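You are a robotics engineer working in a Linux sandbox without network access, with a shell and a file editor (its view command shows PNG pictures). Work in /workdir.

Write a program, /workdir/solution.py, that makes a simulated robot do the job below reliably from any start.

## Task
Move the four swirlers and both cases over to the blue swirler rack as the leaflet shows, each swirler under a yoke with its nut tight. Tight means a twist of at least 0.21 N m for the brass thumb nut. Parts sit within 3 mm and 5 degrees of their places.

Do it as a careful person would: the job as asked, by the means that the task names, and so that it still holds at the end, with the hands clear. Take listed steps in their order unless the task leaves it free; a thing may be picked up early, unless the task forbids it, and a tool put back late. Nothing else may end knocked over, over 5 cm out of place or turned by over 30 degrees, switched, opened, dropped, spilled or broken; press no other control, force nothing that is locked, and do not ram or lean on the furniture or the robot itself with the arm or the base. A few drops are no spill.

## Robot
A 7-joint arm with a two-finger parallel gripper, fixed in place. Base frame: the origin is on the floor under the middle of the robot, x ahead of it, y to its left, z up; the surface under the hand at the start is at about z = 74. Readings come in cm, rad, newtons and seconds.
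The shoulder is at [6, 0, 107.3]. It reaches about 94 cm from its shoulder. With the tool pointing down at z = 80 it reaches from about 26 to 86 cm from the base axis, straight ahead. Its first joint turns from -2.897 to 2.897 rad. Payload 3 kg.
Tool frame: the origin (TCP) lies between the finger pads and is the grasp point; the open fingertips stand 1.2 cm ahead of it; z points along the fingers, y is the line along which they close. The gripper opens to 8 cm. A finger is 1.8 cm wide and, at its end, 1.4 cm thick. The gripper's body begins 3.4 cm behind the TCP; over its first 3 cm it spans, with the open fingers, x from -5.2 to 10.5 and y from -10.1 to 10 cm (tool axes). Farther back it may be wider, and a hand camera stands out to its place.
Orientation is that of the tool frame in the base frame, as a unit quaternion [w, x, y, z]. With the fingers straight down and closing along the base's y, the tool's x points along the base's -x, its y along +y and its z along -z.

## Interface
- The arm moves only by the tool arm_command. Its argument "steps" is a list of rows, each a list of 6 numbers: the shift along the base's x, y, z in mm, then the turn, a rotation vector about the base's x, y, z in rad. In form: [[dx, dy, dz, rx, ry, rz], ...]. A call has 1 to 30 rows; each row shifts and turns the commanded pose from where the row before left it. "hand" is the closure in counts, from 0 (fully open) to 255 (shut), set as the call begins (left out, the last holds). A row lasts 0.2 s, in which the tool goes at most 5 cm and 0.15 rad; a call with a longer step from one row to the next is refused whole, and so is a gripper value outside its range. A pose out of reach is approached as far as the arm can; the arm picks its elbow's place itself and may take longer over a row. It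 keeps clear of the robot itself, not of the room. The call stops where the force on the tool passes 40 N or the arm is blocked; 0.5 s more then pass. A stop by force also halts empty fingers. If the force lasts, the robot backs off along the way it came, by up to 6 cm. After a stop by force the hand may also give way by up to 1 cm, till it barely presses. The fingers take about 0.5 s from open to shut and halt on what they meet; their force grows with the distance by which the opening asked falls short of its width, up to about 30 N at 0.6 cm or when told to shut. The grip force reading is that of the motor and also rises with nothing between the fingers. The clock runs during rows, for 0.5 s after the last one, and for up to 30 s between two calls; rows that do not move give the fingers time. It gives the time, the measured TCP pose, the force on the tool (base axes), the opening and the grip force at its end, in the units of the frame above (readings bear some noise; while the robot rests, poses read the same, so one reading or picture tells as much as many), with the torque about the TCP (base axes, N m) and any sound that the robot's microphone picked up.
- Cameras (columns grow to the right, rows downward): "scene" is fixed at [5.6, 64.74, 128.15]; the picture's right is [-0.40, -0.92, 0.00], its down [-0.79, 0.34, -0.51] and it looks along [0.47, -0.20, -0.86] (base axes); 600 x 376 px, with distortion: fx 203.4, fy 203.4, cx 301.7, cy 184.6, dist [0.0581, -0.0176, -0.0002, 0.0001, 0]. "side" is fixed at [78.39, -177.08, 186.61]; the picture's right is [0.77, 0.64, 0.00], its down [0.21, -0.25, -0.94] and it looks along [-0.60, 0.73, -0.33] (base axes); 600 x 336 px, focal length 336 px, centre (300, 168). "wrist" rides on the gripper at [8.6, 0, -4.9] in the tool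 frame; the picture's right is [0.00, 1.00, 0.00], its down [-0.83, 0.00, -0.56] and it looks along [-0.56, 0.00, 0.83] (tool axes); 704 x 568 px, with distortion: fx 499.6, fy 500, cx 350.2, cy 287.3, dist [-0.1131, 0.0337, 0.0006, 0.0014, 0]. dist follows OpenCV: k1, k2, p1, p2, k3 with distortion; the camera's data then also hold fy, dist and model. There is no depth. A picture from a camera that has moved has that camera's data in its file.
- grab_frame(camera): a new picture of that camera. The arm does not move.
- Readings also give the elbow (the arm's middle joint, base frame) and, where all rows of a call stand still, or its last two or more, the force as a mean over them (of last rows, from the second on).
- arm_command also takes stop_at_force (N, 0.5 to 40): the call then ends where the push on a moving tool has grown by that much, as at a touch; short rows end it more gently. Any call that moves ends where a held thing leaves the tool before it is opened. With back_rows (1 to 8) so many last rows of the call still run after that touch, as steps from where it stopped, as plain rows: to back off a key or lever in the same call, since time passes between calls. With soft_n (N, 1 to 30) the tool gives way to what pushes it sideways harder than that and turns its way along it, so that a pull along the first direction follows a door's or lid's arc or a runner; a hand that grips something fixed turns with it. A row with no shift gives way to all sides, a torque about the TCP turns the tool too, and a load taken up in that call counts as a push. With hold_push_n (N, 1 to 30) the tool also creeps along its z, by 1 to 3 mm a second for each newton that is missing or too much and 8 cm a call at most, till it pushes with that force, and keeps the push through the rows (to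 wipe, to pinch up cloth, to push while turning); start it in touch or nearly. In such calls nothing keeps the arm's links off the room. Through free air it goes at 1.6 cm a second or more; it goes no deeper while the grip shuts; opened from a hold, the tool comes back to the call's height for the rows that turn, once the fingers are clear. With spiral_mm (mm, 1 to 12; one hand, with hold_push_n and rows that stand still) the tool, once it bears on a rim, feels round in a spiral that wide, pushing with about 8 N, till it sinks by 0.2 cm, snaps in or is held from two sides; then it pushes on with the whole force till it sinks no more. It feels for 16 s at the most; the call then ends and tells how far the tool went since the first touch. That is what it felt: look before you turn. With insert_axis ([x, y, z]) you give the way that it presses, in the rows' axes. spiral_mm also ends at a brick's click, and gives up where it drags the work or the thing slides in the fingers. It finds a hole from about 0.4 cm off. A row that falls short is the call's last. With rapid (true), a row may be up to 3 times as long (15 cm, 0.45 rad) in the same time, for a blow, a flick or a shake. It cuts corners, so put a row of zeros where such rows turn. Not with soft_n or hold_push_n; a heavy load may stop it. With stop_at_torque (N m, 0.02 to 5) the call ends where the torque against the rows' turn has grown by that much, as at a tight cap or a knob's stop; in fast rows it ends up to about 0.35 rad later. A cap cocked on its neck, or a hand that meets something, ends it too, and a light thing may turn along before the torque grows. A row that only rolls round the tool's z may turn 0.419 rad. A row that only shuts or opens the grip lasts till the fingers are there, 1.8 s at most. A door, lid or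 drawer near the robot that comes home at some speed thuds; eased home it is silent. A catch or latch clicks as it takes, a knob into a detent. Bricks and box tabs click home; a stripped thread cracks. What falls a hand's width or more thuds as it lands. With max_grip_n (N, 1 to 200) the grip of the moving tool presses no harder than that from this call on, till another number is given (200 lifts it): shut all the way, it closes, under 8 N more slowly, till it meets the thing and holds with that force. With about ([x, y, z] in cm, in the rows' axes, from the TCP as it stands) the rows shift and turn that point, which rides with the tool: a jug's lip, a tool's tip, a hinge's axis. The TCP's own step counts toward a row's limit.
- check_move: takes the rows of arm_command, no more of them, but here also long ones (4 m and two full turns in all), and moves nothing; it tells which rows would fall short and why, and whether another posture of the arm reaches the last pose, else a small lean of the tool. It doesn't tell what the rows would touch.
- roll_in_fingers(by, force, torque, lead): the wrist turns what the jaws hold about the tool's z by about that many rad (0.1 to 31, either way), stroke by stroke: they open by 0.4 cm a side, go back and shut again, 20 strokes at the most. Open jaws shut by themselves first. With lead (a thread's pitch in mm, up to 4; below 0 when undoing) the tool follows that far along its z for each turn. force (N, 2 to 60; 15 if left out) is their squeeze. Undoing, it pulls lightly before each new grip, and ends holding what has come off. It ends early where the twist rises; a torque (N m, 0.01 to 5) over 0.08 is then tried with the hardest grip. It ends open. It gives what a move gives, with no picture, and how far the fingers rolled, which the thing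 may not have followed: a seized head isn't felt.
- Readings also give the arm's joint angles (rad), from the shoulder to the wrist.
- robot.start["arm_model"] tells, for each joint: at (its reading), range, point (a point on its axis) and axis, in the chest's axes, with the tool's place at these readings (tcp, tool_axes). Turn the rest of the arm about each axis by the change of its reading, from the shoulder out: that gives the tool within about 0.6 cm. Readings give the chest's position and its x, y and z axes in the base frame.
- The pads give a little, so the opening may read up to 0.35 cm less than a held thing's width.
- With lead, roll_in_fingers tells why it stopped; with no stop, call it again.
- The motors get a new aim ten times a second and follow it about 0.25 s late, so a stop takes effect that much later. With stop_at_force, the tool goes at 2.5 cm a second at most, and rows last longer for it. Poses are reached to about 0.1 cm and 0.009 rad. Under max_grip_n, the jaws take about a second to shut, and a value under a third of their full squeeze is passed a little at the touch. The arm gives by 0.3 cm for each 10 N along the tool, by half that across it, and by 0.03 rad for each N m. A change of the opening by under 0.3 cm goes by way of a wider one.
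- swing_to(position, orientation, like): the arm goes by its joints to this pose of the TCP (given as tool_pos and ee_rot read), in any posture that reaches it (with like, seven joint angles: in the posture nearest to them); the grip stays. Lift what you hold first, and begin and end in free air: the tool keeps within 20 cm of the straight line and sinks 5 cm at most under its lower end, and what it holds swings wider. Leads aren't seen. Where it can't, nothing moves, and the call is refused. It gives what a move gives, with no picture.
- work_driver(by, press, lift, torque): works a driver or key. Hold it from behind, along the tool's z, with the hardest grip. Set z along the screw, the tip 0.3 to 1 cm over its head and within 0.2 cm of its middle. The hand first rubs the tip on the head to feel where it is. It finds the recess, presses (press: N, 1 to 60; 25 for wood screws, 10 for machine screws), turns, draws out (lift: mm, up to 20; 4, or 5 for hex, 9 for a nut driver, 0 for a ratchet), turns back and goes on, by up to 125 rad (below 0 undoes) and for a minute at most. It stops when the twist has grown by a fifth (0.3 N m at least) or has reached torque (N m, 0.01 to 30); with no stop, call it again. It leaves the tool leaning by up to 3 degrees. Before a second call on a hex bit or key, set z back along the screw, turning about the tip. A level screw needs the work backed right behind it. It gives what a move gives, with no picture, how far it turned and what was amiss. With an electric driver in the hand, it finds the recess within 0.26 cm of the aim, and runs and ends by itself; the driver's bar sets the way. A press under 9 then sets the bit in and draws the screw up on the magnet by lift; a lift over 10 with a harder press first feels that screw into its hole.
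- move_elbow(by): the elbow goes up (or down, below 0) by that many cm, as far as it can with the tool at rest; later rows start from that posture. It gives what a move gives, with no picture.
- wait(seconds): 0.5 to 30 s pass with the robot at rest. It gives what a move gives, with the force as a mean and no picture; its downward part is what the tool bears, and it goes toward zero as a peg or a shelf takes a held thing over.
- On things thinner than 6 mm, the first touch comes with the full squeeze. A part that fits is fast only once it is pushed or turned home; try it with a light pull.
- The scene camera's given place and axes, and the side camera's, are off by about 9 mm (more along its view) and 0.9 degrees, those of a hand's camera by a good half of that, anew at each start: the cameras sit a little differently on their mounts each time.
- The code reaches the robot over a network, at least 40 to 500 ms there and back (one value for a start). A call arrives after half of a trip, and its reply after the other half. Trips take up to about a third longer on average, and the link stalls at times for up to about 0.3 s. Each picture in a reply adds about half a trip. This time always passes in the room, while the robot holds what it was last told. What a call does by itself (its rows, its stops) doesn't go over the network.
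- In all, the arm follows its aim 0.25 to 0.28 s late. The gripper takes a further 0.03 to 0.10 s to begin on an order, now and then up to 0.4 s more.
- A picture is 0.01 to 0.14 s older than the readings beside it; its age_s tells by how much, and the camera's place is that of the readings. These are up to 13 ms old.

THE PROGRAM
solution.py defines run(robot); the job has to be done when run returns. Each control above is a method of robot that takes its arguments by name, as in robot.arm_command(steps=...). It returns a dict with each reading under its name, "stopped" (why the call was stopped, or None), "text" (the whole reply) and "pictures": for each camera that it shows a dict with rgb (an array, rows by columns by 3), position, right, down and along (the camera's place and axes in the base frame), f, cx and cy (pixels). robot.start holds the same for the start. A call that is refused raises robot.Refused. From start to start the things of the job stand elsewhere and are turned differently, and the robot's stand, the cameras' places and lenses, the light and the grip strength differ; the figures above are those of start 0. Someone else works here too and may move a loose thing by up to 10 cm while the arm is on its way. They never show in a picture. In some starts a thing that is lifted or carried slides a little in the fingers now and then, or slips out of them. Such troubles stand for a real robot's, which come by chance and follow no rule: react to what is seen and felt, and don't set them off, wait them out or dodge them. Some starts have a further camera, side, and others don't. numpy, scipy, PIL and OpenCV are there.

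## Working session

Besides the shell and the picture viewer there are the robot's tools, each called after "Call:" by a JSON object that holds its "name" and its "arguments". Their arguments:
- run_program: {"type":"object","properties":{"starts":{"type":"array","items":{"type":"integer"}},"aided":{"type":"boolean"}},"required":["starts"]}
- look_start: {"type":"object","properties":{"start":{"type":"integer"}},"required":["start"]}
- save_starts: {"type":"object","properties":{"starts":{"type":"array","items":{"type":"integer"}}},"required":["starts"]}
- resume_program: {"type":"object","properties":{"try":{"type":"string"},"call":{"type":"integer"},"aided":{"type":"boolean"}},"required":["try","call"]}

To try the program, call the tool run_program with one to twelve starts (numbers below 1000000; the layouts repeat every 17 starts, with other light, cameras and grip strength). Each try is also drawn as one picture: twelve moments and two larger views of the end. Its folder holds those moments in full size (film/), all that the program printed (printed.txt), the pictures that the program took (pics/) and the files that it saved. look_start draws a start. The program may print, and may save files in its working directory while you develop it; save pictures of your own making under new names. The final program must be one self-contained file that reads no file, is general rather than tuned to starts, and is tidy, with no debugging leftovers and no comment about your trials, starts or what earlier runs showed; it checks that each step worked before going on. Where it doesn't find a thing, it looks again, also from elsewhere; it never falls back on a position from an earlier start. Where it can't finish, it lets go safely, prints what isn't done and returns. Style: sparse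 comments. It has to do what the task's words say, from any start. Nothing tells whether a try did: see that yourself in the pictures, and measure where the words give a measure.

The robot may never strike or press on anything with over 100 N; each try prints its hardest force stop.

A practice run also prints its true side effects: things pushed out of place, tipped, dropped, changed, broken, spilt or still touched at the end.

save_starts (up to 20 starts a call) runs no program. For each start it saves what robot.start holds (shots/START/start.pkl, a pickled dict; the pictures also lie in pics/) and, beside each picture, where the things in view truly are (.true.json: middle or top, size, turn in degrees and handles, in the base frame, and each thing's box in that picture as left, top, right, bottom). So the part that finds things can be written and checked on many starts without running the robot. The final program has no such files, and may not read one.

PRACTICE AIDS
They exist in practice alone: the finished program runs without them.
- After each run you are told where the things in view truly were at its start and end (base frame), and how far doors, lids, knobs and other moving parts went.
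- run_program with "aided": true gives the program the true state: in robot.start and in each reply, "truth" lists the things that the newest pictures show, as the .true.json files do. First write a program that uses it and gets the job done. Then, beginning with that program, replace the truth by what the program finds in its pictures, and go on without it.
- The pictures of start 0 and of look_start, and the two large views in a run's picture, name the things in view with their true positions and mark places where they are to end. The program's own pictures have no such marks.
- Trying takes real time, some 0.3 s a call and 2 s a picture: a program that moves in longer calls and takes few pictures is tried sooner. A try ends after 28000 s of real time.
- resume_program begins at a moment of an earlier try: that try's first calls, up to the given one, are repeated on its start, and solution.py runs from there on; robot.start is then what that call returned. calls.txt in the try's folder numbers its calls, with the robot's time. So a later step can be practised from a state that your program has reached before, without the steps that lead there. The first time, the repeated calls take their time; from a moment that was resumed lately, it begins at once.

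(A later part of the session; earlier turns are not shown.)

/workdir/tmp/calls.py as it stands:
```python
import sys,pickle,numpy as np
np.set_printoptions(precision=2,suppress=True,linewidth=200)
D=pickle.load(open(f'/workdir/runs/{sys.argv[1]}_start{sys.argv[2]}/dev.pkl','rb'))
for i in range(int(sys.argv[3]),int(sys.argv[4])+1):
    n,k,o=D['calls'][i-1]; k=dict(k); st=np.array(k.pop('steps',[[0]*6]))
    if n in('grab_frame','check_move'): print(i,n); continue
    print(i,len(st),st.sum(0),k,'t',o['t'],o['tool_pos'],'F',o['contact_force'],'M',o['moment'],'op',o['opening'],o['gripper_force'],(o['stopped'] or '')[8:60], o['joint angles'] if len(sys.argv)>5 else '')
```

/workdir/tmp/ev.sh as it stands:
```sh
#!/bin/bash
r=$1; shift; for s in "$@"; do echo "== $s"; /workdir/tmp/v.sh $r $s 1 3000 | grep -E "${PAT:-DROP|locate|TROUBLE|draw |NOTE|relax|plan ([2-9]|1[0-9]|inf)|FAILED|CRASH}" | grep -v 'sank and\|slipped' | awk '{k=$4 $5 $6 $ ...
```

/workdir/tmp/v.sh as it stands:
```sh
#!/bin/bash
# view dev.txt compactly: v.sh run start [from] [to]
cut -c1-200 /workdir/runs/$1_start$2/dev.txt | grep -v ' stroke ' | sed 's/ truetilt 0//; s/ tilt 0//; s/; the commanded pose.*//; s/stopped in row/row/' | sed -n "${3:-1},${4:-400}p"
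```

```bash
cd /workdir && cat src/f_job.py
```

```text
# ---------------------------------------------------------------- the job

# How far each part travels from first meeting its seat until it is home.
DEPTHS = {"swirler": 1.0, "yoke": 3.2, "nut": STUD_Z - THREAD_Z, "pin case": 1.0, "target case": 1.0}
# Views of the rack: x of the point looked at, yaw, lean, distance. Views of the table: x, y, lean.
RACK_VIEWS = ((6, 0, -0.25, 21), (4, 0.8, 0, 22), (-2, 0.5, 0.45, 24), (2, -0.3, 0.45, 24), (-4, -0.8, 0.1, 22),
              (-6, 0, -0.25, 21))
TABLE_VIEWS = ((-35, 3, 0), (-33, -9, 0.3), (0, -10, 0.3), (29, -9, 0.3), (33, 3, 0))
# Views round a spot: yaw, lean.
SPOT_VIEWS = ((0, 0.5), (1.3, 0), (0, -0.15), (-1.3, 0), (-0.7, 0.25), (0.7, 0.25), (2.2, 0.15))
# The hand's swing to either side on a nut, and the twists to try on it in N m, all well over the 0.21 asked for.
SWING, TWISTS = 0.6, (0.32, 0.32, 0.3, 0.28, 0.26)


def facing(point, yaw, lean, distance):
    """The tool pose from which the hand camera looks at a point."""
    T = tool_pose((0, 0, 0), yaw, (0, lean))
    return nudged(T, point - apply(T, CAMERA + distance * np.array([-0.5, 0, 0.866])))


class Job:
    def __init__(self, robot):
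        self.robot, self.arm = robot, Arm(robot)
        self.mount, self.scene = np.eye(4), None
        self.part = self.grip = self.held = None

    @property
    def ahead(self):
        return yaw_of(self.scene.rack.T) + QUARTER

    def look(self):
        picture = self.robot.grab_frame(camera="wrist")["pictures"]["wrist"]
        shot = Shot(picture, self.mount, self.arm.tool, self.arm.opening)
        if self.scene:
            self.scene.note(shot)
        return shot

    def dropped(self):
        """Whether the held part is gone; it then counts as lost, somewhere below the hand."""
        part = self.part
        if not part or self.arm.opening > 0.6:
            return False
        part.T, part.score, self.part = self.arm.tool @ self.held, 0.0, None
        part.T[2, 3] -= part.points[:, 2].min() - self.scene.z
        return True

    def check(self, stopped):
        """Raises Trouble if the held part is gone or a move was cut short."""
        if self.dropped():
            raise Trouble("a part slipped out of the fingers")
        if stopped:
            raise Trouble(stopped)

    def way_to(self, goal, opening=None):
        if not self.part:
            return route(self.scene, self.arm.aim, goal, opening)
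        load = apply(self.held, self.part.shape.creases[::2, 0])
        lifts = [nudged(self.arm.aim, rise * UP) for rise in span(1.3, 5.3, 1)]
        free = gaps(np.array([apply(T, load) for T in lifts]), self.scene.bodies(self.part)) > 0.5
        way = route(self.scene, lifts[free.argmax()], goal, self.arm.opening, load, self.part)
        return way and [lifts[free.argmax()]] + way

    def go(self, goal, opening=None):
        way = self.way_to(goal, opening)
        if way is None:
            raise Trouble("there is no clear way for the arm")
        self.check(self.arm.move(*way, speed=16 if self.part else 22, **({"hand": closure(opening)} if opening else {})))

    def rest(self):
        """Takes the empty hand up in front of the rack."""
        front = apply(self.scene.rack.T, (0, -8, 0))
        way = self.way_to(from_polar(45, bearing(front), self.scene.z + 34, 0, 0, 0), self.arm.opening)
        if way is None or self.arm.move(*way):
            self.arm.move(nudged(self.arm.aim, 4 * UP), stop_at_force=8)

    def relax(self):
        """Gives the arm its usual posture again."""
        self.rest()
        if self.arm.tool[2, 3] > self.scene.z + 20:
            dev("relax", self.arm.reading["joint angles"])
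            self.arm.straighten()
            dev("relaxed", self.arm.reading["joint angles"])

    def visit(self, views):
        """Pictures from those of the views that can be reached."""
        for view in views:
            while spare_reach([view])[0] < 0.5 and to_polar(view)[0] > 50:
                view = from_polar(*to_polar(view) - np.eye(6)[0])
            clear = spare_reach([view])[0] > 0 and np.min(room(self.scene, [view], 8)) > 1.5
            if clear and self.arm.cramped:
                self.relax()
            way = clear and self.way_to(view, 8)
            if way and self.arm.reaches(*way) and not self.arm.move(*way, hand=0):
                yield self.look()

    # ------------------------------------------------------------ finding things

    def find_rack(self):
        guesses = [guess for picture in self.robot.start["pictures"].values() for guess in rack_guesses(Shot(picture))]
        stands = [(np.clip(norm(place[:2] - SHOULDER[:2]) - 7, 32, 52), bearing(place))
                  for _, place in sorted(guesses, key=lambda guess: -guess[0])[:2]]
        for radius, around in stands + [(38, around) for around in (0, 0.4, 0.8, 1.2, 1.6, -0.4, -0.8, -1.2, -1.6)]:
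            self.check(self.arm.move(from_polar(radius, around, TABLE_Z + 28, 0, 0, 0), arc=True, hand=0))
            shots = [self.look()]
            rack = match_rack(shots[0], TABLE_Z, 0.6)
            if rack is not None:
                break
        else:
            raise Trouble("the rack was not found")
        for x, yaw, lean, distance in RACK_VIEWS:
            self.check(self.arm.move(facing(apply(rack, (x, 0, 2.75)), yaw_of(rack) + QUARTER + yaw, lean, distance)))
            shots.append(self.look())
        self.mount, rack = calibrate(shots, rack)
        self.scene = Scene(rack, shots)

    def table_views(self, yaw=0.0):
        return [tool_pose(apply(self.scene.frame, (x + 15 * yaw, y - 2, 29)), self.ahead + yaw, (0, lean))
                for x, y, lean in TABLE_VIEWS]

    def survey(self):
        shots = list(self.visit(self.table_views()))
        for shot, kind in itertools.product(shots, COUNTS):
            self.scene.discover(shot, kind)
        for shot in shots:
            self.scene.discover_pots(shot)
        for kind in COUNTS:
            self.seek(kind)

    def circle(self, spot):
        """Looks from all sides at a spot near which missing parts may lie."""
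        shots = []
        for shot in self.visit(facing(spot, bearing(spot) + yaw, lean, 27) for yaw, lean in SPOT_VIEWS):
            shots.append(shot)
            if len(shots) == 3:
                self.scene.review(shots, spot)
            if len(shots) >= 3:
                for kind in filter(self.scene.missing, COUNTS):
                    self.scene.locate(shots, kind, spot)
                if not any(map(self.scene.missing, COUNTS)):
                    return

    def seek(self, kind):
        """Looks for missing parts of a kind: where they last were, then all over the table."""
        def leads():
            yield from [part.middle for part in scene.parts if part.kind == kind and not part.score]
            for yaw in (0.5, -0.5):
                patches = []
                for shot in self.visit(view for view in self.table_views(yaw) if scene.missing(kind)):
                    scene.discover(shot, kind)
                    dev("seek", kind, scene.missing(kind))
                    patches += spots(shot, np.float32(scene.evidence(shot, kind) > 0.5), SHAPES[kind], scene.frame, FIELD)
                yield from [spot for _, spot in sorted(patches, key=lambda patch: -patch[0])[:2]]

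        scene = self.scene
        for spot in leads():
            if scene.missing(kind):
                self.circle(spot)

    def spot(self, part):
        """Looks at a part; tells whether it still lies where it did."""
        before = part.points
        self.scene.track(self.look(), part)
        dev("spot", part.score, norm(part.points - before, axis=1).max(), part=part)
        return part.score > 0 and norm(part.points - before, axis=1).max() < 0.6

    # ------------------------------------------------------------ handling parts

    def approach(self, part, tool, opening):
        """Brings the fingers to just over a part; tool is their goal in the part's frame."""
        view = lookout(self.scene, part, above(part, part.T @ tool), opening)
        for stand in [None] if view is None else [view, None]:
            self.go(above(part, part.T @ tool) if stand is None else stand, opening)
            if not self.spot(part):
                raise Trouble(f"the {part.kind} is not where it was")

    def take(self, part, grip):
        self.approach(part, grip.tool, grip.opening)
        top = self.arm.aim
        stopped = self.arm.creep(part.T @ grip.tool, 0.3, stop_at_force=6)
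        if not stopped:
            self.arm.grip(0)
        dev("closed", self.arm.opening, self.arm.reading["gripper_force"], self.arm.reading["contact_force"])
        if stopped or abs(self.arm.opening - grip.width + 0.1) > 0.35:
            self.arm.grip(grip.opening)
            self.arm.move(top)
            part.score = 0.0
            raise Trouble(f"the fingers missed the {part.kind}")
        self.part, self.grip = part, grip
        self.held = nudged(grip.held, apply(inv(self.arm.tool), self.arm.aim[:3, 3]) * [1, 0, 1])
        self.gauge(CLOSING)

    def gauge(self, spread):
        """Measures how the held part sits in the fingers; returns how far it has moved in them."""
        shot, part = self.look(), self.part
        part.T = shot.tool @ self.held
        before = part.points
        self.scene.track_held(shot, part, spread)
        self.held = inv(shot.tool) @ part.T
        dev("gauge", part.score, norm(part.points - before, axis=1).max(), part=part)
        return norm(part.points - before, axis=1).max()

    def put(self, base, place, depth):
        """Lowers the held part to its place in the frame of the body base, and lets go of it."""
        def over(height):
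            return nudged(base.T @ place @ inv(self.held), height * UP)

        def height():
            return self.arm.tool[2, 3] - over(0)[2, 3]

        self.go(over(max(depth + 0.9, 1.3)))
        for _ in range(3):
            for _ in range(3):
                if self.gauge(SLIDING) < 0.3:
                    break
                self.check(self.arm.move(over(depth + 0.9), speed=6))
            self.check(self.arm.creep(over(depth + 0.3), 0.12))
            self.arm.creep(over(-0.35), 0.15, stop_at_force=5)
            dev("lowered", height(), (self.arm.tool - over(0))[:2, 3], self.arm.reading["contact_force"])
            for options in ({}, {"spiral_mm": 3}, {"spiral_mm": 4})[int(height() > depth - 0.1):]:
                self.check(None)
                if height() > 0.25 and depth:
                    self.arm.press(**options)
                    dev("felt", options, height(), (self.arm.tool - over(0))[:2, 3], self.arm.reading["contact_force"])
            self.check(None)
            if height() < 0.25 or not depth:
                return self.release()
            self.check(self.arm.creep(nudged(self.arm.tool, (depth + 0.9 - height()) * UP), 0.4))
        raise Trouble(f"the {self.part.kind} would not go home")

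    def release(self):
        part, self.part = self.part, None
        part.T = self.arm.tool @ self.held
        part.score = SURE if tilt_of(part.T) < 0.1 else 0.0
        self.arm.creep(self.arm.tool)
        self.arm.grip(self.grip.width + 0.8)
        self.check(self.arm.creep(above(part, self.arm.aim), 0.5))

    def draw_out(self, part):
        """Slides a part out of a corner under one fingertip; tells whether there was a way to try it."""
        for _, tool in presses(self.scene, part)[:20]:
            shift = way_out(self.scene, part, tool)
            if shift is not None and self.arm.reaches(tool) and self.way_to(nudged(tool, UP), 8):
                break
        else:
            return False
        dev("draw", _, to_polar(tool), shift)
        tool = inv(part.T) @ tool
        self.approach(part, tool, 8)
        if self.arm.creep(nudged(part.T @ tool, -0.5 * UP), 0.1, stop_at_force=3):
            dev("pressed", (self.arm.tool - part.T @ tool)[:3, 3], self.arm.reading["contact_force"])
            self.arm.press()
            self.arm.creep(nudged(self.arm.aim, shift), 0.3, hold_push_n=5, insert_axis=[0, 0, -1])
            dev("drawn", self.arm.reading["contact_force"], self.arm.reading["stopped"])
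            part.T = nudged(part.T, shift)
        self.check(self.arm.creep(nudged(self.arm.aim, 1.3 * UP), 0.4))
        self.spot(part)
        return True

    def make_room(self, part):
        """Moves the nearest of the other loose parts away from a part, if they are what is in the way."""
        others = [other for kind in COUNTS for other in self.scene.loose(kind) if 0 < apart(other.T, part.T) < 22]
        cleared = copy.copy(self.scene)
        cleared.parts = [other for other in self.scene.parts if other not in others]
        if plans(cleared, part, [], cleared.clearings(part)) or cleared.stands(part) and presses(cleared, part):
            for other in sorted(others, key=lambda other: apart(other.T, part.T)):
                cost, grip, end = self.plan(other, [], part)
                if cost < np.inf:
                    self.take(other, grip)
                    return self.put(Body(None, end), np.eye(4), 0)
        raise Trouble(f"the {part.kind} is out of the hand's reach")

    def plan(self, part, goals, shun=None):
        for cost, grip, end in plans(self.scene, part, goals, self.scene.clearings(part, shun))[:8]:
            tool = part.T @ grip.tool
            if self.arm.reaches(tool, end @ inv(grip.held)) and self.way_to(above(part, tool), grip.opening):
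                return cost, grip, end
        return np.inf, None, None

    def choose(self, goals):
        """The part that is easiest to move next, with the cost, grip and end of the move."""
        best = None
        parts = [part for kind in goals for part in self.scene.loose(kind)]
        fallen = [part for part in parts if not self.scene.stands(part)]
        for part in sorted(fallen or parts, key=lambda part: norm(part.middle - SHOULDER)):
            plan = (part, *self.plan(part, turns_of(part.kind, self.scene.rack.T @ goals[part.kind])))
            best = min(best or plan, plan, key=lambda plan: plan[1])
            if best[1] < 1:
                break
        if best is None:
            raise Trouble(f"no further {' or '.join(goals)} was found")
        dev("plan", best[1], best[2] and to_polar(best[0].T @ best[2].tool), best[2] and best[2].width, part=best[0])
        return best

    def confirm(self, part, place):
        """Looks whether a part is in its place on the rack."""
        at = apply(self.scene.rack.T @ place, part.shape.middle)
        for shot in self.visit(facing(at, self.ahead + yaw, 0, 17) for yaw in (0, 0.5, -0.5)):
            if self.scene.in_place(shot, part, place):
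                return
        part.score = 0.0
        raise Trouble(f"the {part.kind} is not seen in its place")

    def advance(self, goals):
        """Makes one move toward one of the goals; returns the part if that has brought it to its place."""
        for kind, place in goals.items():
            self.seek(kind)
            for part in self.scene.loose(kind):
                if Body(part.shape, self.scene.rack.T @ place).distance(part.points).max() < 0.25:
                    return part
        part, cost, grip, end = self.choose(goals)
        if cost > (3.2 if self.scene.stands(part) else 12) and part.kind != "swirler" and self.draw_out(part):
            return None
        if grip is None:
            return self.make_room(part)
        place = inv(self.scene.rack.T) @ end
        self.take(part, grip)
        if apart(place, goals[part.kind]) > 0.1:
            return self.put(Body(None, end), np.eye(4), 0)
        self.put(self.scene.rack, place, DEPTHS[part.kind])
        return part

    def bring(self, goals):
        """Brings one part to the place on the rack that goals gives for its kind."""
        troubles = []
        for _ in range(25):
            try:
                if part := self.advance(goals):
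                    self.confirm(part, goals[part.kind])
                    return part
            except Trouble as trouble:
                dev("TROUBLE", str(trouble))
                troubles.append(str(trouble))
                if troubles.count(str(trouble)) > 3:
                    raise
                self.put_aside()
        raise Trouble(f"no {' or '.join(goals)} could be brought to its place")

    def put_aside(self):
        """Sets down what the fingers hold: on a free spot of the table if there is a way to one."""
        if not self.part:
            return
        self.held = self.grip.held
        for ends in stopovers(self.part, self.scene.clearings(self.part)):
            cost, end = best_end(self.scene, self.part, self.grip, ends)
            if cost < np.inf and (way := self.way_to(nudged(end @ inv(self.held), 3 * UP))):
                self.arm.move(*way, speed=16)
                break
        drop = apply(self.arm.aim @ self.held, self.part.shape.creases[:, 0])[:, 2].min() - self.scene.z
        if not self.dropped():
            self.arm.creep(nudged(self.arm.aim, -drop * UP), 0.3, stop_at_force=10)
            self.release()

    def tighten(self, nut, x):
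        """Runs a nut down its stud, stroke by stroke, and twists it tight."""
        def at(swing, z=7.0):
            return tool_pose(apply(self.scene.rack.T, (x, POST_Y, z)), self.ahead + swing)

        def stroke(step, torque):
            arm.follow([arm.aim] + between(arm.aim, at(SWING), span(0, 1, 1 / 3)[1:]), hand=closure(3.6))
            if step < 0.1:
                arm.grip(0)
            stopped = arm.follow([at(-swing) for swing in span(-SWING, SWING, step)], hand=255, stop_at_torque=torque)
            dev("stroke" if step > 0.1 else "twist", torque, to_polar(arm.tool)[3] - to_polar(at(SWING))[3], arm.opening, arm.reading["moment"][2], arm.force, stopped and stopped[:50])
            if abs(arm.opening - 2.7) > 0.35:
                raise Trouble("the nut is not between the fingers")
            return "torque" in (stopped or "")

        arm = self.arm
        self.go(at(SWING, 10), 3.8)
        try:
            self.check(arm.creep(at(SWING), 0.35, stop_at_force=6))
            seated = any(stroke(0.4, 0.12) for _ in range(60))
            if not (seated and any(stroke(0.045, twist) for twist in TWISTS)):
                raise Trouble("the nut did not come tight")
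        finally:
            arm.grip(3.8)
            arm.creep(nudged(arm.aim, 3 * UP), 0.6)
        self.confirm(nut, level(x, POST_Y, YOKE_Z))

    def fasten(self, x):
        """Puts a nut on a stud and tightens it."""
        nut = self.bring({"nut": level(x, POST_Y, THREAD_Z)})
        try:
            self.tighten(nut, x)
        except Trouble as trouble:
            dev("TROUBLE", str(trouble))
            self.overview()
            self.tighten(nut, x)

    def overview(self):
        views = (facing(apply(self.scene.rack.T, (x, 0, 4)), self.ahead, 0.15, 26) for x in (-8, 8))
        return list(self.visit(views))

    def inspect(self):
        """Looks whether every part has stayed in its place."""
        shots = self.overview()
        for part in self.scene.parts:
            place = part.place
            if not any(self.scene.in_place(shot, part, place) for shot in shots):
                self.confirm(part, place)

    def steps(self):
        """The leaflet's steps in their order, each with its name."""
        def case():
            del pockets[self.bring(pockets).kind]

        pockets = {kind: level(x, 0, PLATE_Z, QUARTER) for kind, x in POCKETS.items()}
        seats = list(enumerate(SEATS, 1))
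        return ([("finding the rack", self.find_rack), ("finding the parts", self.survey)]
                + [(f"swirler {n}", partial(self.bring, {"swirler": level(x, 0, PLATE_Z)})) for n, x in seats]
                + [(f"yoke {n}", partial(self.bring, {"yoke": level(x, 0, POST_Z, QUARTER)})) for n, x in seats]
                + [(f"nut {n}", partial(self.fasten, x)) for n, x in seats]
                + [("case 1", case), ("case 2", case), ("the last check", self.inspect)])

    def withdraw(self):
        """Lets go, and takes the hand up and away from the work."""
        self.put_aside()
        if self.scene:
            self.rest()


def run(robot):
    job = Job(robot)
    steps = job.steps()
    try:
        while steps:
            steps[0][1]()
            del steps[0]
    except (Trouble, robot.Refused) as trouble:
        print(f"Stopped: {trouble}. Not done: {', '.join(name for name, _ in steps)}.")
    else:
        print("All parts are in their places and the nuts are tight.")
    try:
        job.withdraw()
    except (Trouble, robot.Refused) as trouble:
        print(f"The hand is not clear of the work: {trouble}.")
```

```bash
cd /workdir && tmp/v.sh 019 65 1 3000 | awk '{t=$1+0} t>925 && t<1030' | cut -c1-200; python3 tmp/calls.py 019 65 570 582; ls runs/019_start65 runs/019_start65/film | head -40
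```

```text
943s c562 p81 twist 0.32 -0.29 2.66 -0.13 [0.20 2.00 0.30] row 9: the torque grew by the amount as
947s c567 p82 confirm 0.94 0.01 | nut [-10.21 5.20 6.30] err [-0.05 -0.01 0.04]
947s c568 p82 plan 0.94 [46.59 -0.58 77.64 0.75 -0.00 -0.00] 4.40 | pin case [35.50 -4.87 1.88]
952s c570 p83 spot 0.97 0.06 | pin case [35.48 -4.83 1.88] err [0.06 0.02 0.01] dyaw -0.4
954s c572 p84 spot 0.96 0.01 | pin case [35.47 -4.83 1.88] err [0.06 0.02 0.01] dyaw -0.3
958s c574 p84 closed 4.37 39.50 [-0.10 -0.30 1.00]
958s c575 p85 gauge 0.83 0.05 | pin case [35.40 -4.81 1.89] err [0.08 0.10 0.03] dyaw 0.3
961s c576 p85 NOTE row 11: the force on the tool passed its limit at 40 N (the readings are from after the stop)
961s c576 p85 TROUBLE a part slipped out of the fingers
972s c585 p88 locate 3 0.88 | pin case [25.79 -10.90 1.88] err [0.01 -0.08 0.01] dyaw -0.2
972s c586 p88 plan 0.92 [36.54 -0.45 77.64 0.50 0.00 -0.00] 4.40 | pin case [25.79 -10.90 1.88]
978s c588 p89 spot 0.95 0.06 | pin case [25.73 -10.90 1.88] err [0.00 -0.03 0.01] dyaw -0.2
980s c590 p90 spot 0.97 0.01 | pin case [25.73 -10.91 1.88] err [-0.01 -0.03 0.01] dyaw -0.0
984s c592 p90 closed 4.35 38.80 [0.70 0.30 -0.20]
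984s c593 p91 gauge 0.95 0.05 | pin case [25.84 -10.88 1.88] err [0.02 -0.04 0.02] dyaw -0.1
991s c595 p92 gauge 0.78 0.10 | pin case [-17.14 0.13 5.31] err [-0.01 0.03 0.05] dyaw -0.1
995s c597 p92 lowered 0.96 [0.13 -0.08] [0.00 0.20 -0.40]
1000s c598 p92 NOTE row 6: it sank and bears again, or is held from two sides
1000s c598 p92 felt {'spiral_mm': 3} 0.04 [0.02 -0.02] [0.10 0.00 0.10]
1005s c604 p93 confirm 0.74 0.05 | pin case [-17.15 0.01 3.38] err [-0.03 0.04 0.01] dyaw -0.3
1005s c605 p93 plan 1.76 [62.95 -0.26 77.62 1.83 0.00 -0.40] 7 | target case [25.80 17.06 1.88]
1016s c607 p94 spot 0.79 0.18 | target case [25.66 17.05 1.88] err [0.05 0.01 0.01] dyaw -0.3
1018s c609 p95 spot 0.65 0.04 | target case [25.68 17.07 1.88] err [0.07 -0.01 0.01] dyaw -0.0
1022s c611 p95 closed 6.97 38.80 [-0.30 0.70 0.30]
1022s c612 p96 gauge 0.44 0.26 | target case [25.44 17.08 1.91] err [0.08 0.23 0.05] dyaw -0.3
1027s c614 p97 gauge 0.46 0.22 | target case [17.43 -0.01 5.24] err [0.01 0.06 0.08] dyaw 0.3
570 grab_frame
571 3 [  0.4    0.29 -40.     0.     0.    -0.  ] {'hand': 73} t 953.5 [44.94, -25.67, 79.87] F [0.4, 0.0, 0.4] M [0.01, -0.01, 0.0] op 5.71 0.0  
572 grab_frame
573 8 [  0.02   0.   -23.     0.     0.     0.  ] {'stop_at_force': 6} t 956.1 [44.99, -25.62, 77.58] F [0.8, -0.2, 0.3] M [0.05, 0.02, 0.02] op 5.71 0.0  
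574 1 [0. 0. 0. 0. 0. 0.] {'hand': 255} t 957.7 [44.94, -25.54, 77.57] F [-0.1, -0.3, 1.0] M [0.01, -0.03, 0.01] op 4.37 39.5  
575 grab_frame
576 30 [  2.64 526.49  38.13   0.     0.    -0.17] {} t 961.1 [38.42, -14.31, 79.01] F [-3.1, 0.2, 8.9] M [0.05, 0.09, 0.04] op 0.0 0.1 in row 11: the force on the tool passed its limit at 
577 check_move
578 7 [ 42.23 -18.1  155.05   0.1    0.49  -0.42] {'hand': 0} t 963.3 [42.72, -16.15, 94.61] F [0.0, -0.1, 0.2] M [0.04, -0.03, -0.01] op 7.92 0.1  
579 grab_frame
580 check_move
581 12 [-72.76 -19.57  -0.87   0.11  -0.45   1.3 ] {'hand': 0} t 967.0 [35.39, -18.15, 94.44] F [-0.5, -0.2, -0.1] M [-0.01, 0.01, -0.03] op 7.92 0.0  
582 grab_frame
runs/019_start65:
calls.txt
dev.pkl
dev.txt
film
film.png
pics
printed.txt
solution.py

runs/019_start65/film:
00_0s.png
01_39s.png
02_80s.png
03_129s.png
04_182s.png
05_258s.png
06_326s.png
07_455s.png
08_625s.png
09_814s.png
10_903s.png
11_1048s.png
```

```bash
cd /workdir && cat src/c_arm.py src/e_plan.py
```

```text
# ---------------------------------------------------------------- the arm

GIVE = np.array([0.015, 0.015, 0.03])


def tool_pose(at, yaw, lean=(0, 0)):
    """Fingers down and the hand camera looking toward yaw, then leant about the hand's own x and y."""
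    return level(*at, yaw) @ pose(turn=(*lean, 0)) @ DOWN


def to_polar(T):
    """Radius, bearing, height, roll and lean of a tool pose; the roll is within the wrist's range."""
    upright = T @ DOWN
    yaw, around = yaw_of(upright), bearing(T[:3, 3])
    lean = Rotation.from_matrix((level(yaw=-yaw) @ upright)[:3, :3]).as_rotvec()
    return np.array([norm(T[:2, 3] - SHOULDER[:2]), around, T[2, 3], wrap(yaw - around - 0.78) + 0.78, *lean[:2]])


def from_polar(radius, around, z, roll, *lean):
    return tool_pose((SHOULDER[0] + radius * np.cos(around), radius * np.sin(around), z), around + roll, lean)


def between(A, B, shares, arc=False):
    a, b = to_polar(A), to_polar(B)
    poses = [from_polar(*(a + share * (b - a))) for share in shares]
    for T, share in zip(() if arc else poses, shares):
        T[:3, 3] = A[:3, 3] + share * (B[:3, 3] - A[:3, 3])
    return poses


def rows_through(poses):
    return [np.r_[10 * (B[:3, 3] - A[:3, 3]), turn_between(A, B)].round(5).tolist()
            for A, B in zip(poses, poses[1:])]


def closure(width):
    return int(np.clip(round(255 * (1 - width / 8)), 0, 255))


class Arm:
    """Moves the tool and keeps track of its commanded pose, the aim."""

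    def __init__(self, robot):
        self.robot, self.reading = robot, robot.start
        self.aim = self.tool

    @property
    def tool(self):
        w, x, y, z = self.reading["ee_rot"]
        return pose(self.reading["tool_pos"], Rotation.from_quat([x, y, z, w]).as_rotvec())

    @property
    def opening(self):
        return self.reading["opening"]

    @property
    def force(self):
        return np.array(self.reading["contact_force"])

    def follow(self, poses, **options):
        """Runs one row for each pose; returns why it was stopped, or None."""
        for i in range(0, len(poses), 30):
            way = [self.aim] + poses[i:i + 30]
            self.reading = self.robot.arm_command(steps=rows_through(way), **options)
            self.aim, stopped = way[-1], self.reading["stopped"]
            if not stopped and "out of reach" in self.reading["text"]:
                stopped = "the arm is at the end of its reach"
            if stopped:
                self.aim = self.tool
                if "row's line" in stopped:
                    line = [T for A, B in zip(way, way[1:]) for T in between(A, B, span(0, 1, 0.05))]
                    self.aim = min(line, key=lambda T: norm(T[:3, 3] - self.reading["tool_pos"]))
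                return stopped
            if "hold_push_n" in options:
                self.aim = nudged(self.tool, -GIVE * self.force)
        return None

    def move(self, *goals, speed=22.0, arc=False, **options):
        """Goes through the goals, easing in and out of each."""
        poses = [self.aim]
        for goal in goals:
            fine = np.array(rows_through(between(poses[-1], goal, span(0, 1, 0.1), arc)))
            rows = max(norm(fine[:, :3], axis=1).max() / (0.2 * speed), norm(fine[:, 3:], axis=1).max() / 0.014)
            steps = [0.5] + [1.0] * int(np.ceil(max(rows - 1.2, 0))) + [0.55, 0.15]
            poses += between(poses[-1], goal, np.cumsum(steps) / sum(steps), arc)
        return self.follow(poses[1:], **options)

    def creep(self, goal, step=0.2, **options):
        rows = max(2, int(np.ceil(norm(goal[:3, 3] - self.aim[:3, 3]) / step)),
                   int(np.ceil(norm(turn_between(self.aim, goal)) / 0.05)))
        stopped = self.follow(between(self.aim, goal, np.arange(1, rows + 1) / rows), **options)
        if not stopped and norm(self.force) < 2.5:
            drift = (self.tool - self.aim)[:3, 3]
            self.aim = nudged(self.aim, drift * (0.15 if norm(drift) < 0.25 else 0.8))
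        return stopped

    def grip(self, width):
        self.follow([self.aim], hand=closure(width))

    def press(self, **options):
        self.follow([self.aim] * 6, hold_push_n=6, insert_axis=[0, 0, -1], **options)

    @property
    def cramped(self):
        joints = self.reading["joint angles"]
        return abs(joints[2]) > 1.1 or abs(joints[4]) > 1.8

    def straighten(self):
        """Takes the usual posture, with the elbow up, while the tool stays where it is."""
        radius, around, _, roll, *_ = to_polar(self.aim)
        self.reading = self.robot.swing_to(position=self.reading["tool_pos"], orientation=self.reading["ee_rot"],
                                           like=[around, 0.035 * (radius - 52), 0, 2.2, 0, 1.0, -roll])
        self.aim = self.tool

    def reaches(self, *goals):
        poses = [self.aim]
        for goal in goals:
            poses += between(poses[-1], goal, span(0, 1, 1 / min(4, 30 // len(goals)))[1:])
        try:
            return "fall short" not in self.robot.check_move(steps=rows_through(poses))["text"]
        except self.robot.Refused:
            return False


# ---------------------------------------------------------------- planning

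def shell(xs, ys, zs, step):
    points = lattice(*(span(*ends, step) for ends in (xs, ys, zs)))
    return points[((points == points.min(0)) | (points == points.max(0))).any(1)]


HAND = np.r_[lattice(span(-2, 2, 0.6), span(-10.1, 10.1, 0.6), [-3.4]),
             shell((-2.2, 2.2), (-10.3, 10.3), (-12.6, -4.2), 1.3),
             shell((-5.3, -3), (-1.3, 1.3), (-8.4, -4.1), 0.9),
             shell((2, 9), (-1, 1), (-10.5, -7), 1.2),
             shell((4, 9), (-3, 3), (-15, -11), 2),
             apply(pose(CAMERA, (0, -0.594, 0)), shell((-1.3, 1.3), (-1.7, 1.7), (-4.6, 0.2), 0.7))]
LEANS = span(-0.9, 0.9, 0.1)


def fingers(opening):
    return np.r_[finger(opening, -1), finger(opening, 1)]


def wrist(tools):
    """The wrist's centre, and the centres of balls of 6 cm radius that cover the arm's last links."""
    at, along = tools[:, :3, 3], tools[:, :3, 2]
    top = at - 20.7 * along
    axis = unit(np.cross(along, SHOULDER - top))
    centre = top + 8.8 * np.cross(axis, along)
    return centre, np.stack([at - 13 * along, top + 2 * along, top - 4 * along, centre, centre + 7 * axis], 1)


def spare_reach(tools):
    stretch = norm(wrist(np.array(tools))[0] - SHOULDER, axis=1)
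    return np.minimum(71.2 - stretch, stretch - 22)


def gaps(points, bodies):
    flat = points.reshape(-1, 3)
    middle, radius = flat.mean(0), norm(flat - flat.mean(0), axis=1).max()
    near = [body for body in bodies if body.distance(middle[None], 0) < radius + 3]
    return np.min([body.distance(points, 3).min(1) for body in near] + [np.full(len(points), 3.0)], axis=0)


def room(scene, tools, opening, held=None, but=None):
    """For each tool pose, the gap round the fingers and the points that they hold, and that round the hand."""
    tools, bodies = np.array(tools), scene.bodies(but)
    tips = fingers(opening) if held is None else np.r_[fingers(opening), held]
    tips, hand = (points @ tools[:, :3, :3].transpose(0, 2, 1) + tools[:, None, :3, 3] for points in (tips, HAND))
    balls = wrist(tools)[1]
    links = np.min([body.distance(balls, 9).min(1) for body in scene.fixed[1:3] + scene.pots], axis=0) - 6
    return gaps(tips, bodies), np.min([gaps(hand, bodies), hand[..., 2].min(1) - scene.z, links], axis=0)


def strain(scene, tool, opening, rise, but=None):
    """How awkward it is to come down by rise to this pose; inf where it can't be done."""
    tools = [nudged(tool, z * UP) for z in span(0, rise, 2)]
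    reach, roll = spare_reach(tools).min(), to_polar(tool)[3]
    if reach < 0 or not -1.9 < roll < 3.5:
        return np.inf
    tips, hand = np.min(room(scene, tools, opening, but=but), axis=1)
    if tips < 0.15 or hand < 0.35:
        return np.inf
    return 0.1 * abs(roll) + 2.5 * max(1.4 - hand, 0) ** 2 + 2 * max(0.35 - tips, 0) + 0.3 * max(1.5 - reach, 0)


def holds(part):
    """Where a part may be held: cost, the point between the pads, the line they close along and the width there."""
    def across(yaw):
        return level(yaw=yaw)[:3, 1]

    tilt = tilt_of(part.T)
    if part.kind in ROUND:
        rings = [(0, 1.3 if 0.6 < tilt < 2 else 1.1, 2.8)]
        if part.kind == "swirler":
            rings = [(0, 4.9, 2.6)] + [(1, 1.6, 4.8)] * bool(tilt > 0.6)
        ways = [(cost, (0, 0, z), across(yaw), width) for cost, z, width in rings for yaw in np.arange(12) * np.pi / 12]
    elif part.kind == "yoke":
        ways = [(0.4 * abs(yaw), (0, 0, 1.1), across(yaw), 3.8) for yaw in (0, -0.3, 0.3, -0.55, 0.55)]
        ways += [(0.17 * x, (side * x, 0, 1.1), across(0), width) for x, width in ((3.05, 1.26), (POST_Y, 2)) for side in (-1, 1)]
        ways += [(0.2 * x, (side * x, side * y, 0.5), UP, 1.1) for x, y in ((0, 1.6), (3, 0), (4.8, 0), (5.8, 0)) for side in (-1, 1)]
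    else:
        z = 3.3 if tilt < 0.8 else 2.2
        ways = [(0.25 * abs(x), (x, 0, z), across(0), 4.4) for x in (0, -1.5, 1.5)]
        ways += [(0.8 + 0.3 * abs(y), (0, y, z), across(QUARTER), 7) for y in ([0] if tilt < 0.8 else (-1, 1))]
        ways += [(0.5, (0, y, 1.9), UP, 3.8) for y in (-1.4, 1.4)]
    return [(cost, point, flip * line, width) for cost, point, line, width in ways for flip in (1, -1)]


class Grip:
    """A way to take a part: the tool's pose on it, and the part's pose in the closed fingers."""

    def __init__(self, part, cost, tool, squared, width):
        self.cost, self.width, self.opening = cost, width, np.clip(width + 1.3, 2.8, 8)
        self.tool, self.held = inv(part.T) @ tool, inv(squared) @ part.T


def grips(part):
    found, foot = [], part.points[:, 2].min()
    for cost, point, line, width in holds(part):
        closing = part.T[:3, :3] @ line
        if abs(closing[2]) > (0.3 if part.kind in ROUND else 0.75):
            continue
        frame = level(*apply(part.T, point), np.arctan2(-closing[0], closing[1])) @ pose(turn=(np.arcsin(closing[2]), 0, 0))
        tips = fingers(max(width + 1.3, 2.8))
        for lean in LEANS:
            hand = pose(turn=(0, lean, 0)) @ DOWN @ level(z=-PAD)
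            slant = (tilt_of(frame @ hand @ DOWN) + tilt_of(inv(part.T) @ frame @ hand @ DOWN)) / 2
            for side in (0, -0.07, 0.07, -0.14, 0.14) + (-0.3, 0.3, -0.5, 0.5) * (width < 2):
                tool = frame @ pose(turn=(side, 0, 0)) @ hand
                lift = max(foot + 0.2 - apply(tool, tips)[:, 2].min(), 0)
                if lift < (0.45 if part.kind == "yoke" else 0.75 if tilt_of(part.T) < 2 else 1.1):
                    found.append(Grip(part, cost + 1.5 * slant + 5 * abs(side),
                                      nudged(tool, lift * UP), nudged(frame @ hand, lift * UP), width))
    return sorted(found, key=lambda grip: grip.cost)


def path(A, B):
    length = norm(B[:3, 3] - A[:3, 3]) + 12 * norm((to_polar(B) - to_polar(A))[3:])
    return length, between(A, B, span(0, 1, 1.5 / max(length, 1.5)))


def passable(scene, A, B, opening, held=None, but=None, margin=1.1, arriving=False):
    """Whether the straight way is clear; it may be tight where it begins and, when arriving, where it ends."""
    length, tools = path(A, B)
    if spare_reach(tools).min() < -0.1:
        return False
    first, last = np.min(room(scene, [A, B], opening, held, but), axis=0)
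    slack = np.linspace(0, 0.08 * length, len(tools)) - 0.2
    need = np.minimum(np.minimum(first + slack, margin), max(last, 0.3) + slack[::-1] if arriving else np.inf)
    return all((np.min(room(scene, tools[i::4], opening, held, but), axis=0) > need[i::4]).all()
               for i in (2, 0, 1, 3) if i < len(tools))


def waypoints(scene, A, B, held):
    """Poses round both ends of a move and, for a carried part, round the rack."""
    def shifted(T, shifts):
        return [nudged(T, shift) for shift in shifts @ scene.rack.T[:3, :3].T if shift.any()]

    found, into = [], inv(scene.rack.T)
    for T in (A, B):
        x, y, _ = (into @ T)[:3, 3]
        found += shifted(T, lattice(np.sign(x) * span(0, 12 * (y > 10), 6), np.unique([0, -4, min(-4 - y, 0)]), (0, 3, 7, 13, 20)))
    if held is not None:
        points = apply(into @ B, held)
        side = np.sign((into @ A)[0, 3])
        x, y = side * (RACK.high[0] + 1.5 - (side * points[:, 0]).min()), RACK.low[1] - 1.5 - points[:, 1].max()
        heights = np.r_[np.array([1.3, 3, 5.2]) - points[:, 2].min(), 0, 1.2]
        pocket = side * POCKETS["target case"] - points[:, 0].mean()
        found += shifted(B, lattice((0, x, pocket), (0, y), heights)) + shifted(A, lattice((-7, 0, 7), (-7, 7), [0]))
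    return found


def route(scene, A, B, opening, held=None, but=None):
    """The poses to pass on a clear way from A to B, or None. Parts are carried low and beside the work."""
    poses = [A, B] + waypoints(scene, A, B, held)
    loads = np.array([apply(inv(scene.rack.T) @ T, np.zeros((1, 3)) if held is None else held) for T in poses])
    feet = np.c_[loads[..., :2].mean(1), loads[..., 2].min(1)]
    lengths = norm(feet[:, None] - feet, axis=2)
    if held is not None:
        x, y, z = np.linspace(feet[:, None], feet, 25).T
        over_work = (abs(x) < RACK.high[0] + 2) & (y > RACK.low[1] - 2)
        lengths *= np.mean(1 + 0.25 * z + over_work * (1 + 0.25 * np.clip(z - 3, 0, 9) ** 2), axis=2)
    clearance = np.min(room(scene, poses, opening, held, but), axis=0)
    for margin in (1.1, 0.4):
        usable = np.r_[True, True, clearance[2:] > margin]
        costs, clear = (lengths + 5) * np.outer(usable, usable), set()
        for _ in range(250):
            onward, way = dijkstra(costs, indices=1, return_predecessors=True)[1], [0]
            if onward[0] < 0:
                break
            while way[-1] != 1:
                way.append(onward[way[-1]])
            for i, j in zip(way, way[1:]):
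                if (i, j) not in clear and not passable(scene, poses[i], poses[j], opening, held, but, margin, j == 1):
                    costs[i, j] = costs[j, i] = 0
                    break
                clear.add((i, j))
            else:
                return [poses[i] for i in way[1:]]
    return None


def lookout(scene, part, tool, opening):
    """A pose over the tool's, from which the hand camera has the part in view, or None."""
    def worth(T):
        x, y, z = apply(inv(T), part.middle) - CAMERA
        centred = abs(np.arctan2(-x, z) - 0.55) + abs(np.arctan2(y, z))
        return min(np.min(room(scene, [T], opening)), 2) - 2 * max(centred - 0.2, 0) - 0.08 * apart(T, tool)

    rise = max(scene.z + 9.5 - tool[2, 3], 4)
    shifts = lattice((0, -3, 3, -6, 6), (0, -3, -6), (rise, rise / 2)) @ scene.frame[:3, :3].T
    views = sorted((nudged(tool, shift) for shift in shifts), key=worth, reverse=True)
    return next((T for T in views if passable(scene, tool, T, opening)), None)


def best_end(scene, part, grip, ends):
    """(strain, pose) for the easiest of the poses in which the part might be left."""
    best, opening = (np.inf, None), grip.width + 0.8
    tools = np.reshape(ends, (-1, 4, 4)) @ inv(grip.held)
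    lowest = (tools[:, 2, :3] @ fingers(opening).T).min(1) + tools[:, 2, 3]
    tools = tools[(tools[:, 2, 2] < -0.55) & (lowest > scene.z + 0.05)]
    for roll, tool in sorted(((abs(to_polar(tool)[3]), tool) for tool in tools), key=lambda pair: pair[0]):
        if 0.1 * roll < best[0]:
            best = min(best, (strain(scene, tool, opening, 3, part), tool @ grip.held), key=lambda pair: pair[0])
    return best


def turns_of(kind, T):
    count = 16 if kind in ROUND else 2
    return [T @ level(yaw=2 * np.pi * i / count) for i in range(count)]


def stopovers(part, places):
    """Groups of poses on the bare table to leave a part in; one that has toppled may be righted in stages."""
    stances = [[level(yaw=yaw) for yaw in (0, -0.4, 0.4)]]
    axes = np.eye(3)[[0, 1] if part.kind in POCKETS else [1] if part.kind in ROUND else [0]]
    for tilt in (0.35, 1.15, 1.4) if part.kind == "yoke" else (0.35, QUARTER, 1.83, np.pi):
        if tilt_of(part.T) > max(tilt - 0.7, 0.6):
            leant = [pose(turn=tilt * axis) @ pose(-part.shape.middle) for axis in axes]
            stances.append([level(z=0.15 - Body(part.shape, T).points[:, 2].min(), yaw=yaw) @ T
                            for T in leant for yaw in np.arange(8) * np.pi / 4])
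    return [level(*place, bearing(place)) @ np.concatenate([turns_of(part.kind, T) for T in poses])
            for poses in stances for place in places]


def clear_above(part, tool):
    """How far the tool must rise for its fingertips to be over the part."""
    return part.points[:, 2].max() + 2.1 - tool[2, 3]


def above(part, tool):
    return nudged(tool, clear_above(part, tool) * UP)


def plans(scene, part, goals, places):
    """(cost, grip, end) for the best ways to bring the part to one of the goal poses, or else to a stopover."""
    found, detours = [], []
    for grip in grips(part):
        if len(found) >= 3 and grip.cost > min(plan[0] for plan in found):
            break
        tool = part.T @ grip.tool
        cost = grip.cost + strain(scene, tool, grip.opening, clear_above(part, tool))
        if cost < np.inf:
            more, end = best_end(scene, part, grip, goals * (grip.width > 2.2))
            if more < np.inf:
                found.append((cost + more, grip, end))
            else:
                detours.append((cost + 2, grip))
    groups = stopovers(part, places)
    for cost, grip in sorted(detours, key=lambda pair: pair[0]):
        for ends in groups:
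            least = cost + 1.2 * tilt_of(ends[0])
            if sum(plan[0] < least + 0.5 for plan in found) >= 4:
                break
            more, end = best_end(scene, part, grip, ends)
            if more < np.inf:
                found.append((least + more, grip, end))
                break
    return sorted(found, key=lambda plan: plan[0])


def presses(scene, part):
    """(cost, pose) for putting one tip of the open fingers on top of a part, the easiest first."""
    top, found = np.array([*part.middle[:2], part.points[:, 2].max()]), []
    if part.kind == "yoke":
        top += min((1.9 * side * part.T[:3, 0] for side in (-1, 1)), key=lambda way: way @ (top - SHOULDER))
    for yaw, lean, tip, side in lattice(np.arange(24) * np.pi / 12, span(-0.7, 0.7, 0.1), (-1, 1), (0, 0.08)):
        edge = level(-np.clip(6 * lean, -0.9, 0.9), 4.7 * tip, 1.2)
        tool = level(*top, yaw) @ pose(turn=(side * tip, 0, 0)) @ pose(turn=(0, lean, 0)) @ DOWN @ inv(edge)
        found.append((1.5 * abs(lean) + 5 * side + strain(scene, tool, 8, 1.5, part), tool))
    return sorted((press for press in found if press[0] < np.inf), key=lambda press: press[0])


def way_out(scene, part, tool):
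    """The shift over the table that gives a pressed part the most room, or None."""
    def worth(shift):
        there = np.array([[*(part.middle + shift)[:2], scene.z + 3]])
        return (sum(min(body.distance(there, 20)[0], 12) for body in (scene.rack, scene.backdrop))
                + min(2, *(body.distance(part.points + shift, 3).min() for body in scene.bodies(part)))
                - 0.25 * max(norm(there - SHOULDER), 65))

    shifts = [shift for length in (2, 4) for shift in rim(0, 0, 0, 0, length, 0, 2)[0]
              if scene.bare[norm((scene.cells - part.middle - shift)[:, :2], axis=1) < 4.5].mean() > 0.6
              and worth(shift) > worth(0) + 1]
    return next((shift for shift in sorted(shifts, key=worth, reverse=True)
                 if passable(scene, tool, nudged(tool, shift), 8, apply(inv(tool), part.points), part, 0.35)), None)
```

```bash
cd /workdir && cat runs/019_start65/printed.txt; N=14 tmp/ev.sh 019 56 59 60 61 63 64 66 67 51; for s in 56 59 60 61 63 64 65 66 67 51; do echo -n "$s: "; tmp/v.sh 019 $s 1 3000 | grep twist | awk '{printf "%s/%s/%s ", $5,$6,$8}'; echo; done
```

```text
All parts are in their places and the nuts are tight.
== 56
52s c38 p14 NOTE row 14: the held thing left the tool
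60s c47 p17 locate 3 0.8 | swirler [-25.7 -0.6 3.08]
248s c177 p53 plan 2.6 [41.9 1.2 75.8 1.5 -0.0 0.20] 3.8 | yoke [-2.9 -12.2 0.50]
643s c393 p69 TROUBLE the nut did not come tight
860s c514 p78 plan 2.3 [72.3 0.6 75.9 -1.8 0.0 0.60] 2.8 | nut [27.2 20.6 0.80]
== 59
1069s c576 p83 NOTE row 9: the held thing left the tool
1080s c585 p86 locate 3 0.8 | target case [32.7 7.7 1.88]
== 60
589s c366 p65 TROUBLE the nut is not where it was
599s c375 p68 locate 3 0.9 | nut [30.8 -2.2 0.80]
== 61
56s c38 p14 NOTE row 15: the held thing left the tool
65s c47 p17 locate 3 0.8 | swirler [-25.0 -12.7 2.36] tilt 90 truetilt 90
65s c47 p17 locate 3 0.3 | yoke [-23.9 -18.0 10.19] tilt 90
73s c50 p18 locate 4 0.3 | yoke [-25.1 -19.5 9.44] tilt 90
77s c53 p19 locate 5 0.2 | yoke [-24.7 -19.0 11.81] tilt 90
82s c56 p20 locate 6 0.0 | yoke [5.3 2.7 2.27] tilt 2
88s c59 p21 locate 7 0.0 | yoke [5.2 -2.0 2.15] tilt 8
109s c69 p24 TROUBLE the arm is at the end of its reach
120s c77 p25 TROUBLE the swirler is not where it was
130s c86 p28 locate 3 0.8 | swirler [-14.4 -0.6 5.65] tilt 7 truetilt 7
130s c86 p28 locate 3 0.5 | yoke [-18.3 -17.4 14.80] tilt 90
136s c89 p29 locate 4 0.5 | yoke [-18.0 -17.1 12.69] tilt 90
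241s c164 p49 plan 5.4 [35.8 1.5 87.2 1.6 -0.0 0.90] 1.1 | yoke [-18.0 -17.1 12.69] tilt 90
262s c166 p50 TROUBLE the yoke is not where it was
== 63
140s c86 p26 plan 3.1 [81.5 1.2 79.1 1.8 0.0 0.90] 2.6 | swirler [-27.8 22.2 3.08]
284s c162 p46 plan 4.6 [45.1 1.2 75.7 1.0 0.0 0.60] 2 | yoke [-7.2 -11.3 0.50]
284s c163 p46 draw 0.0 [41.0 1.2 76.2 0.0 -0.0 -0.00] [-2.8 -2.8 0.00]
343s c196 p53 TROUBLE the yoke is not seen in its place
350s c204 p53 relax [1.2 0.2 -0.0 1.9 2.8 -0.5 -2.20]
356s c205 p53 relaxed [1.4 -0.0 -0.3 2.5 -0.4 0.2 1.04]
365s c214 p56 locate 3 0.7 | yoke [-10.2 -0.0 5.04]
== 64
278s c154 p46 NOTE row 9: the held thing left the tool
290s c161 p48 relax [-0.8 -0.5 0.9 2.3 0.4 1.1 -0.38]
293s c162 p48 relaxed [0.0 -0.3 0.1 2.3 0.0 1.0 -0.05]
296s c165 p49 locate 3 0.8 | yoke [-23.7 -15.5 0.50]
749s c398 p75 NOTE row 11: the held thing left the tool
761s c407 p78 locate 3 0.9 | nut [24.8 -4.0 0.80]
945s c502 p84 plan 2.4 [73.5 -0.2 75.9 1.7 0.0 -0.50] 2.8 | nut [25.0 13.3 0.80]
976s c511 p87 NOTE row 1: the held thing left the tool
988s c520 p90 locate 3 0.9 | nut [15.5 -9.9 0.80]
== 66
776s c476 p73 relax [-0.0 0.3 0.5 2.0 2.8 -0.5 -3.00]
782s c477 p73 relaxed [0.0 -0.0 0.3 2.6 0.1 0.2 -0.18]
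== 67
126s c87 p27 TROUBLE the swirler is not where it was
135s c96 p30 locate 3 0.8 | swirler [-32.4 -7.2 3.08]
274s c175 p50 plan 2.2 [35.6 0.0 75.8 1.5 -0.0 0.20] 3.8 | yoke [8.0 -13.2 0.50]
== 51
54s c34 p13 TROUBLE the swirler is not where it was
65s c43 p16 locate 3 0.2 | swirler [-30.7 -23.6 3.03] tilt 9
74s c46 p17 locate 4 0.2 | swirler [-26.0 -23.6 2.88] tilt 177
82s c49 p18 locate 5 0.1 | swirler [-25.1 -23.0 2.99] tilt 21
91s c52 p19 locate 6 0.1 | swirler [-24.8 -23.0 0.94] tilt 107
102s c55 p20 locate 7 0.1 | swirler [-25.8 -23.0 2.94] tilt 8
921s c491 p80 plan inf None None | nut [28.6 25.8 0.80]
921s c492 p80 draw 2.1 [77.8 0.4 76.7 2.9 -0.0 0.60] [-1.5 -3.7 0.00]
56: 0.32/-1.19/0.13 0.32/-1.19/0.29 0.30/-0.37/-0.06 0.32/-1.20/0.18 0.32/-1.20/0.07 0.30/-1.20/0.03 0.28/-1.21/0.03 0.26/-1.21/0.09 0.32/-1.20/-0.04 0.32/-1.20/0.08 0.30/-1.19/0.10 0.28/-0.17/-0.16 0.32/-0.48/0.11 0.32/-1.20/0.14 0.32/-1.20/0.09 0.30/-1.20/0.16 0.28/-0.20/-0.09 
59: 0.32/-0.51/-0.07 0.32/-0.49/-0.15 0.32/-0.55/-0.10 0.32/-0.57/-0.02 
60: 0.32/-0.31/-0.11 0.32/-0.15/-0.07 0.32/-0.25/-0.14 0.32/-0.46/-0.19 
61: 0.32/-0.46/-0.17 0.32/-0.58/-0.17 0.32/-0.41/-0.13 0.32/-0.51/-0.11 
63: 0.32/-0.53/-0.12 0.32/-0.33/-0.21 0.32/-0.09/-0.01 0.32/-0.25/-0.03 
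64: 0.32/-0.29/-0.24 0.32/-0.02/-0.11 0.32/-0.03/-0.09 0.32/-0.29/-0.10 
65: 0.32/-0.31/-0.15 0.32/-0.33/-0.19 0.32/-0.03/-0.30 0.32/-0.29/-0.13 
66: 0.32/-0.17/-0.07 0.32/-0.14/-0.09 0.32/-0.21/-0.04 0.32/-0.14/-0.13 
67: 0.32/-0.42/-0.12 0.32/-0.31/-0.05 0.32/-0.35/-0.11 0.32/-0.27/-0.15 
51: 0.32/-0.47/0.02 0.32/-0.48/-0.09 0.32/-1.20/0.03 0.32/-0.15/-0.04 0.32/-1.19/0.12 0.32/-0.36/0.05 
```

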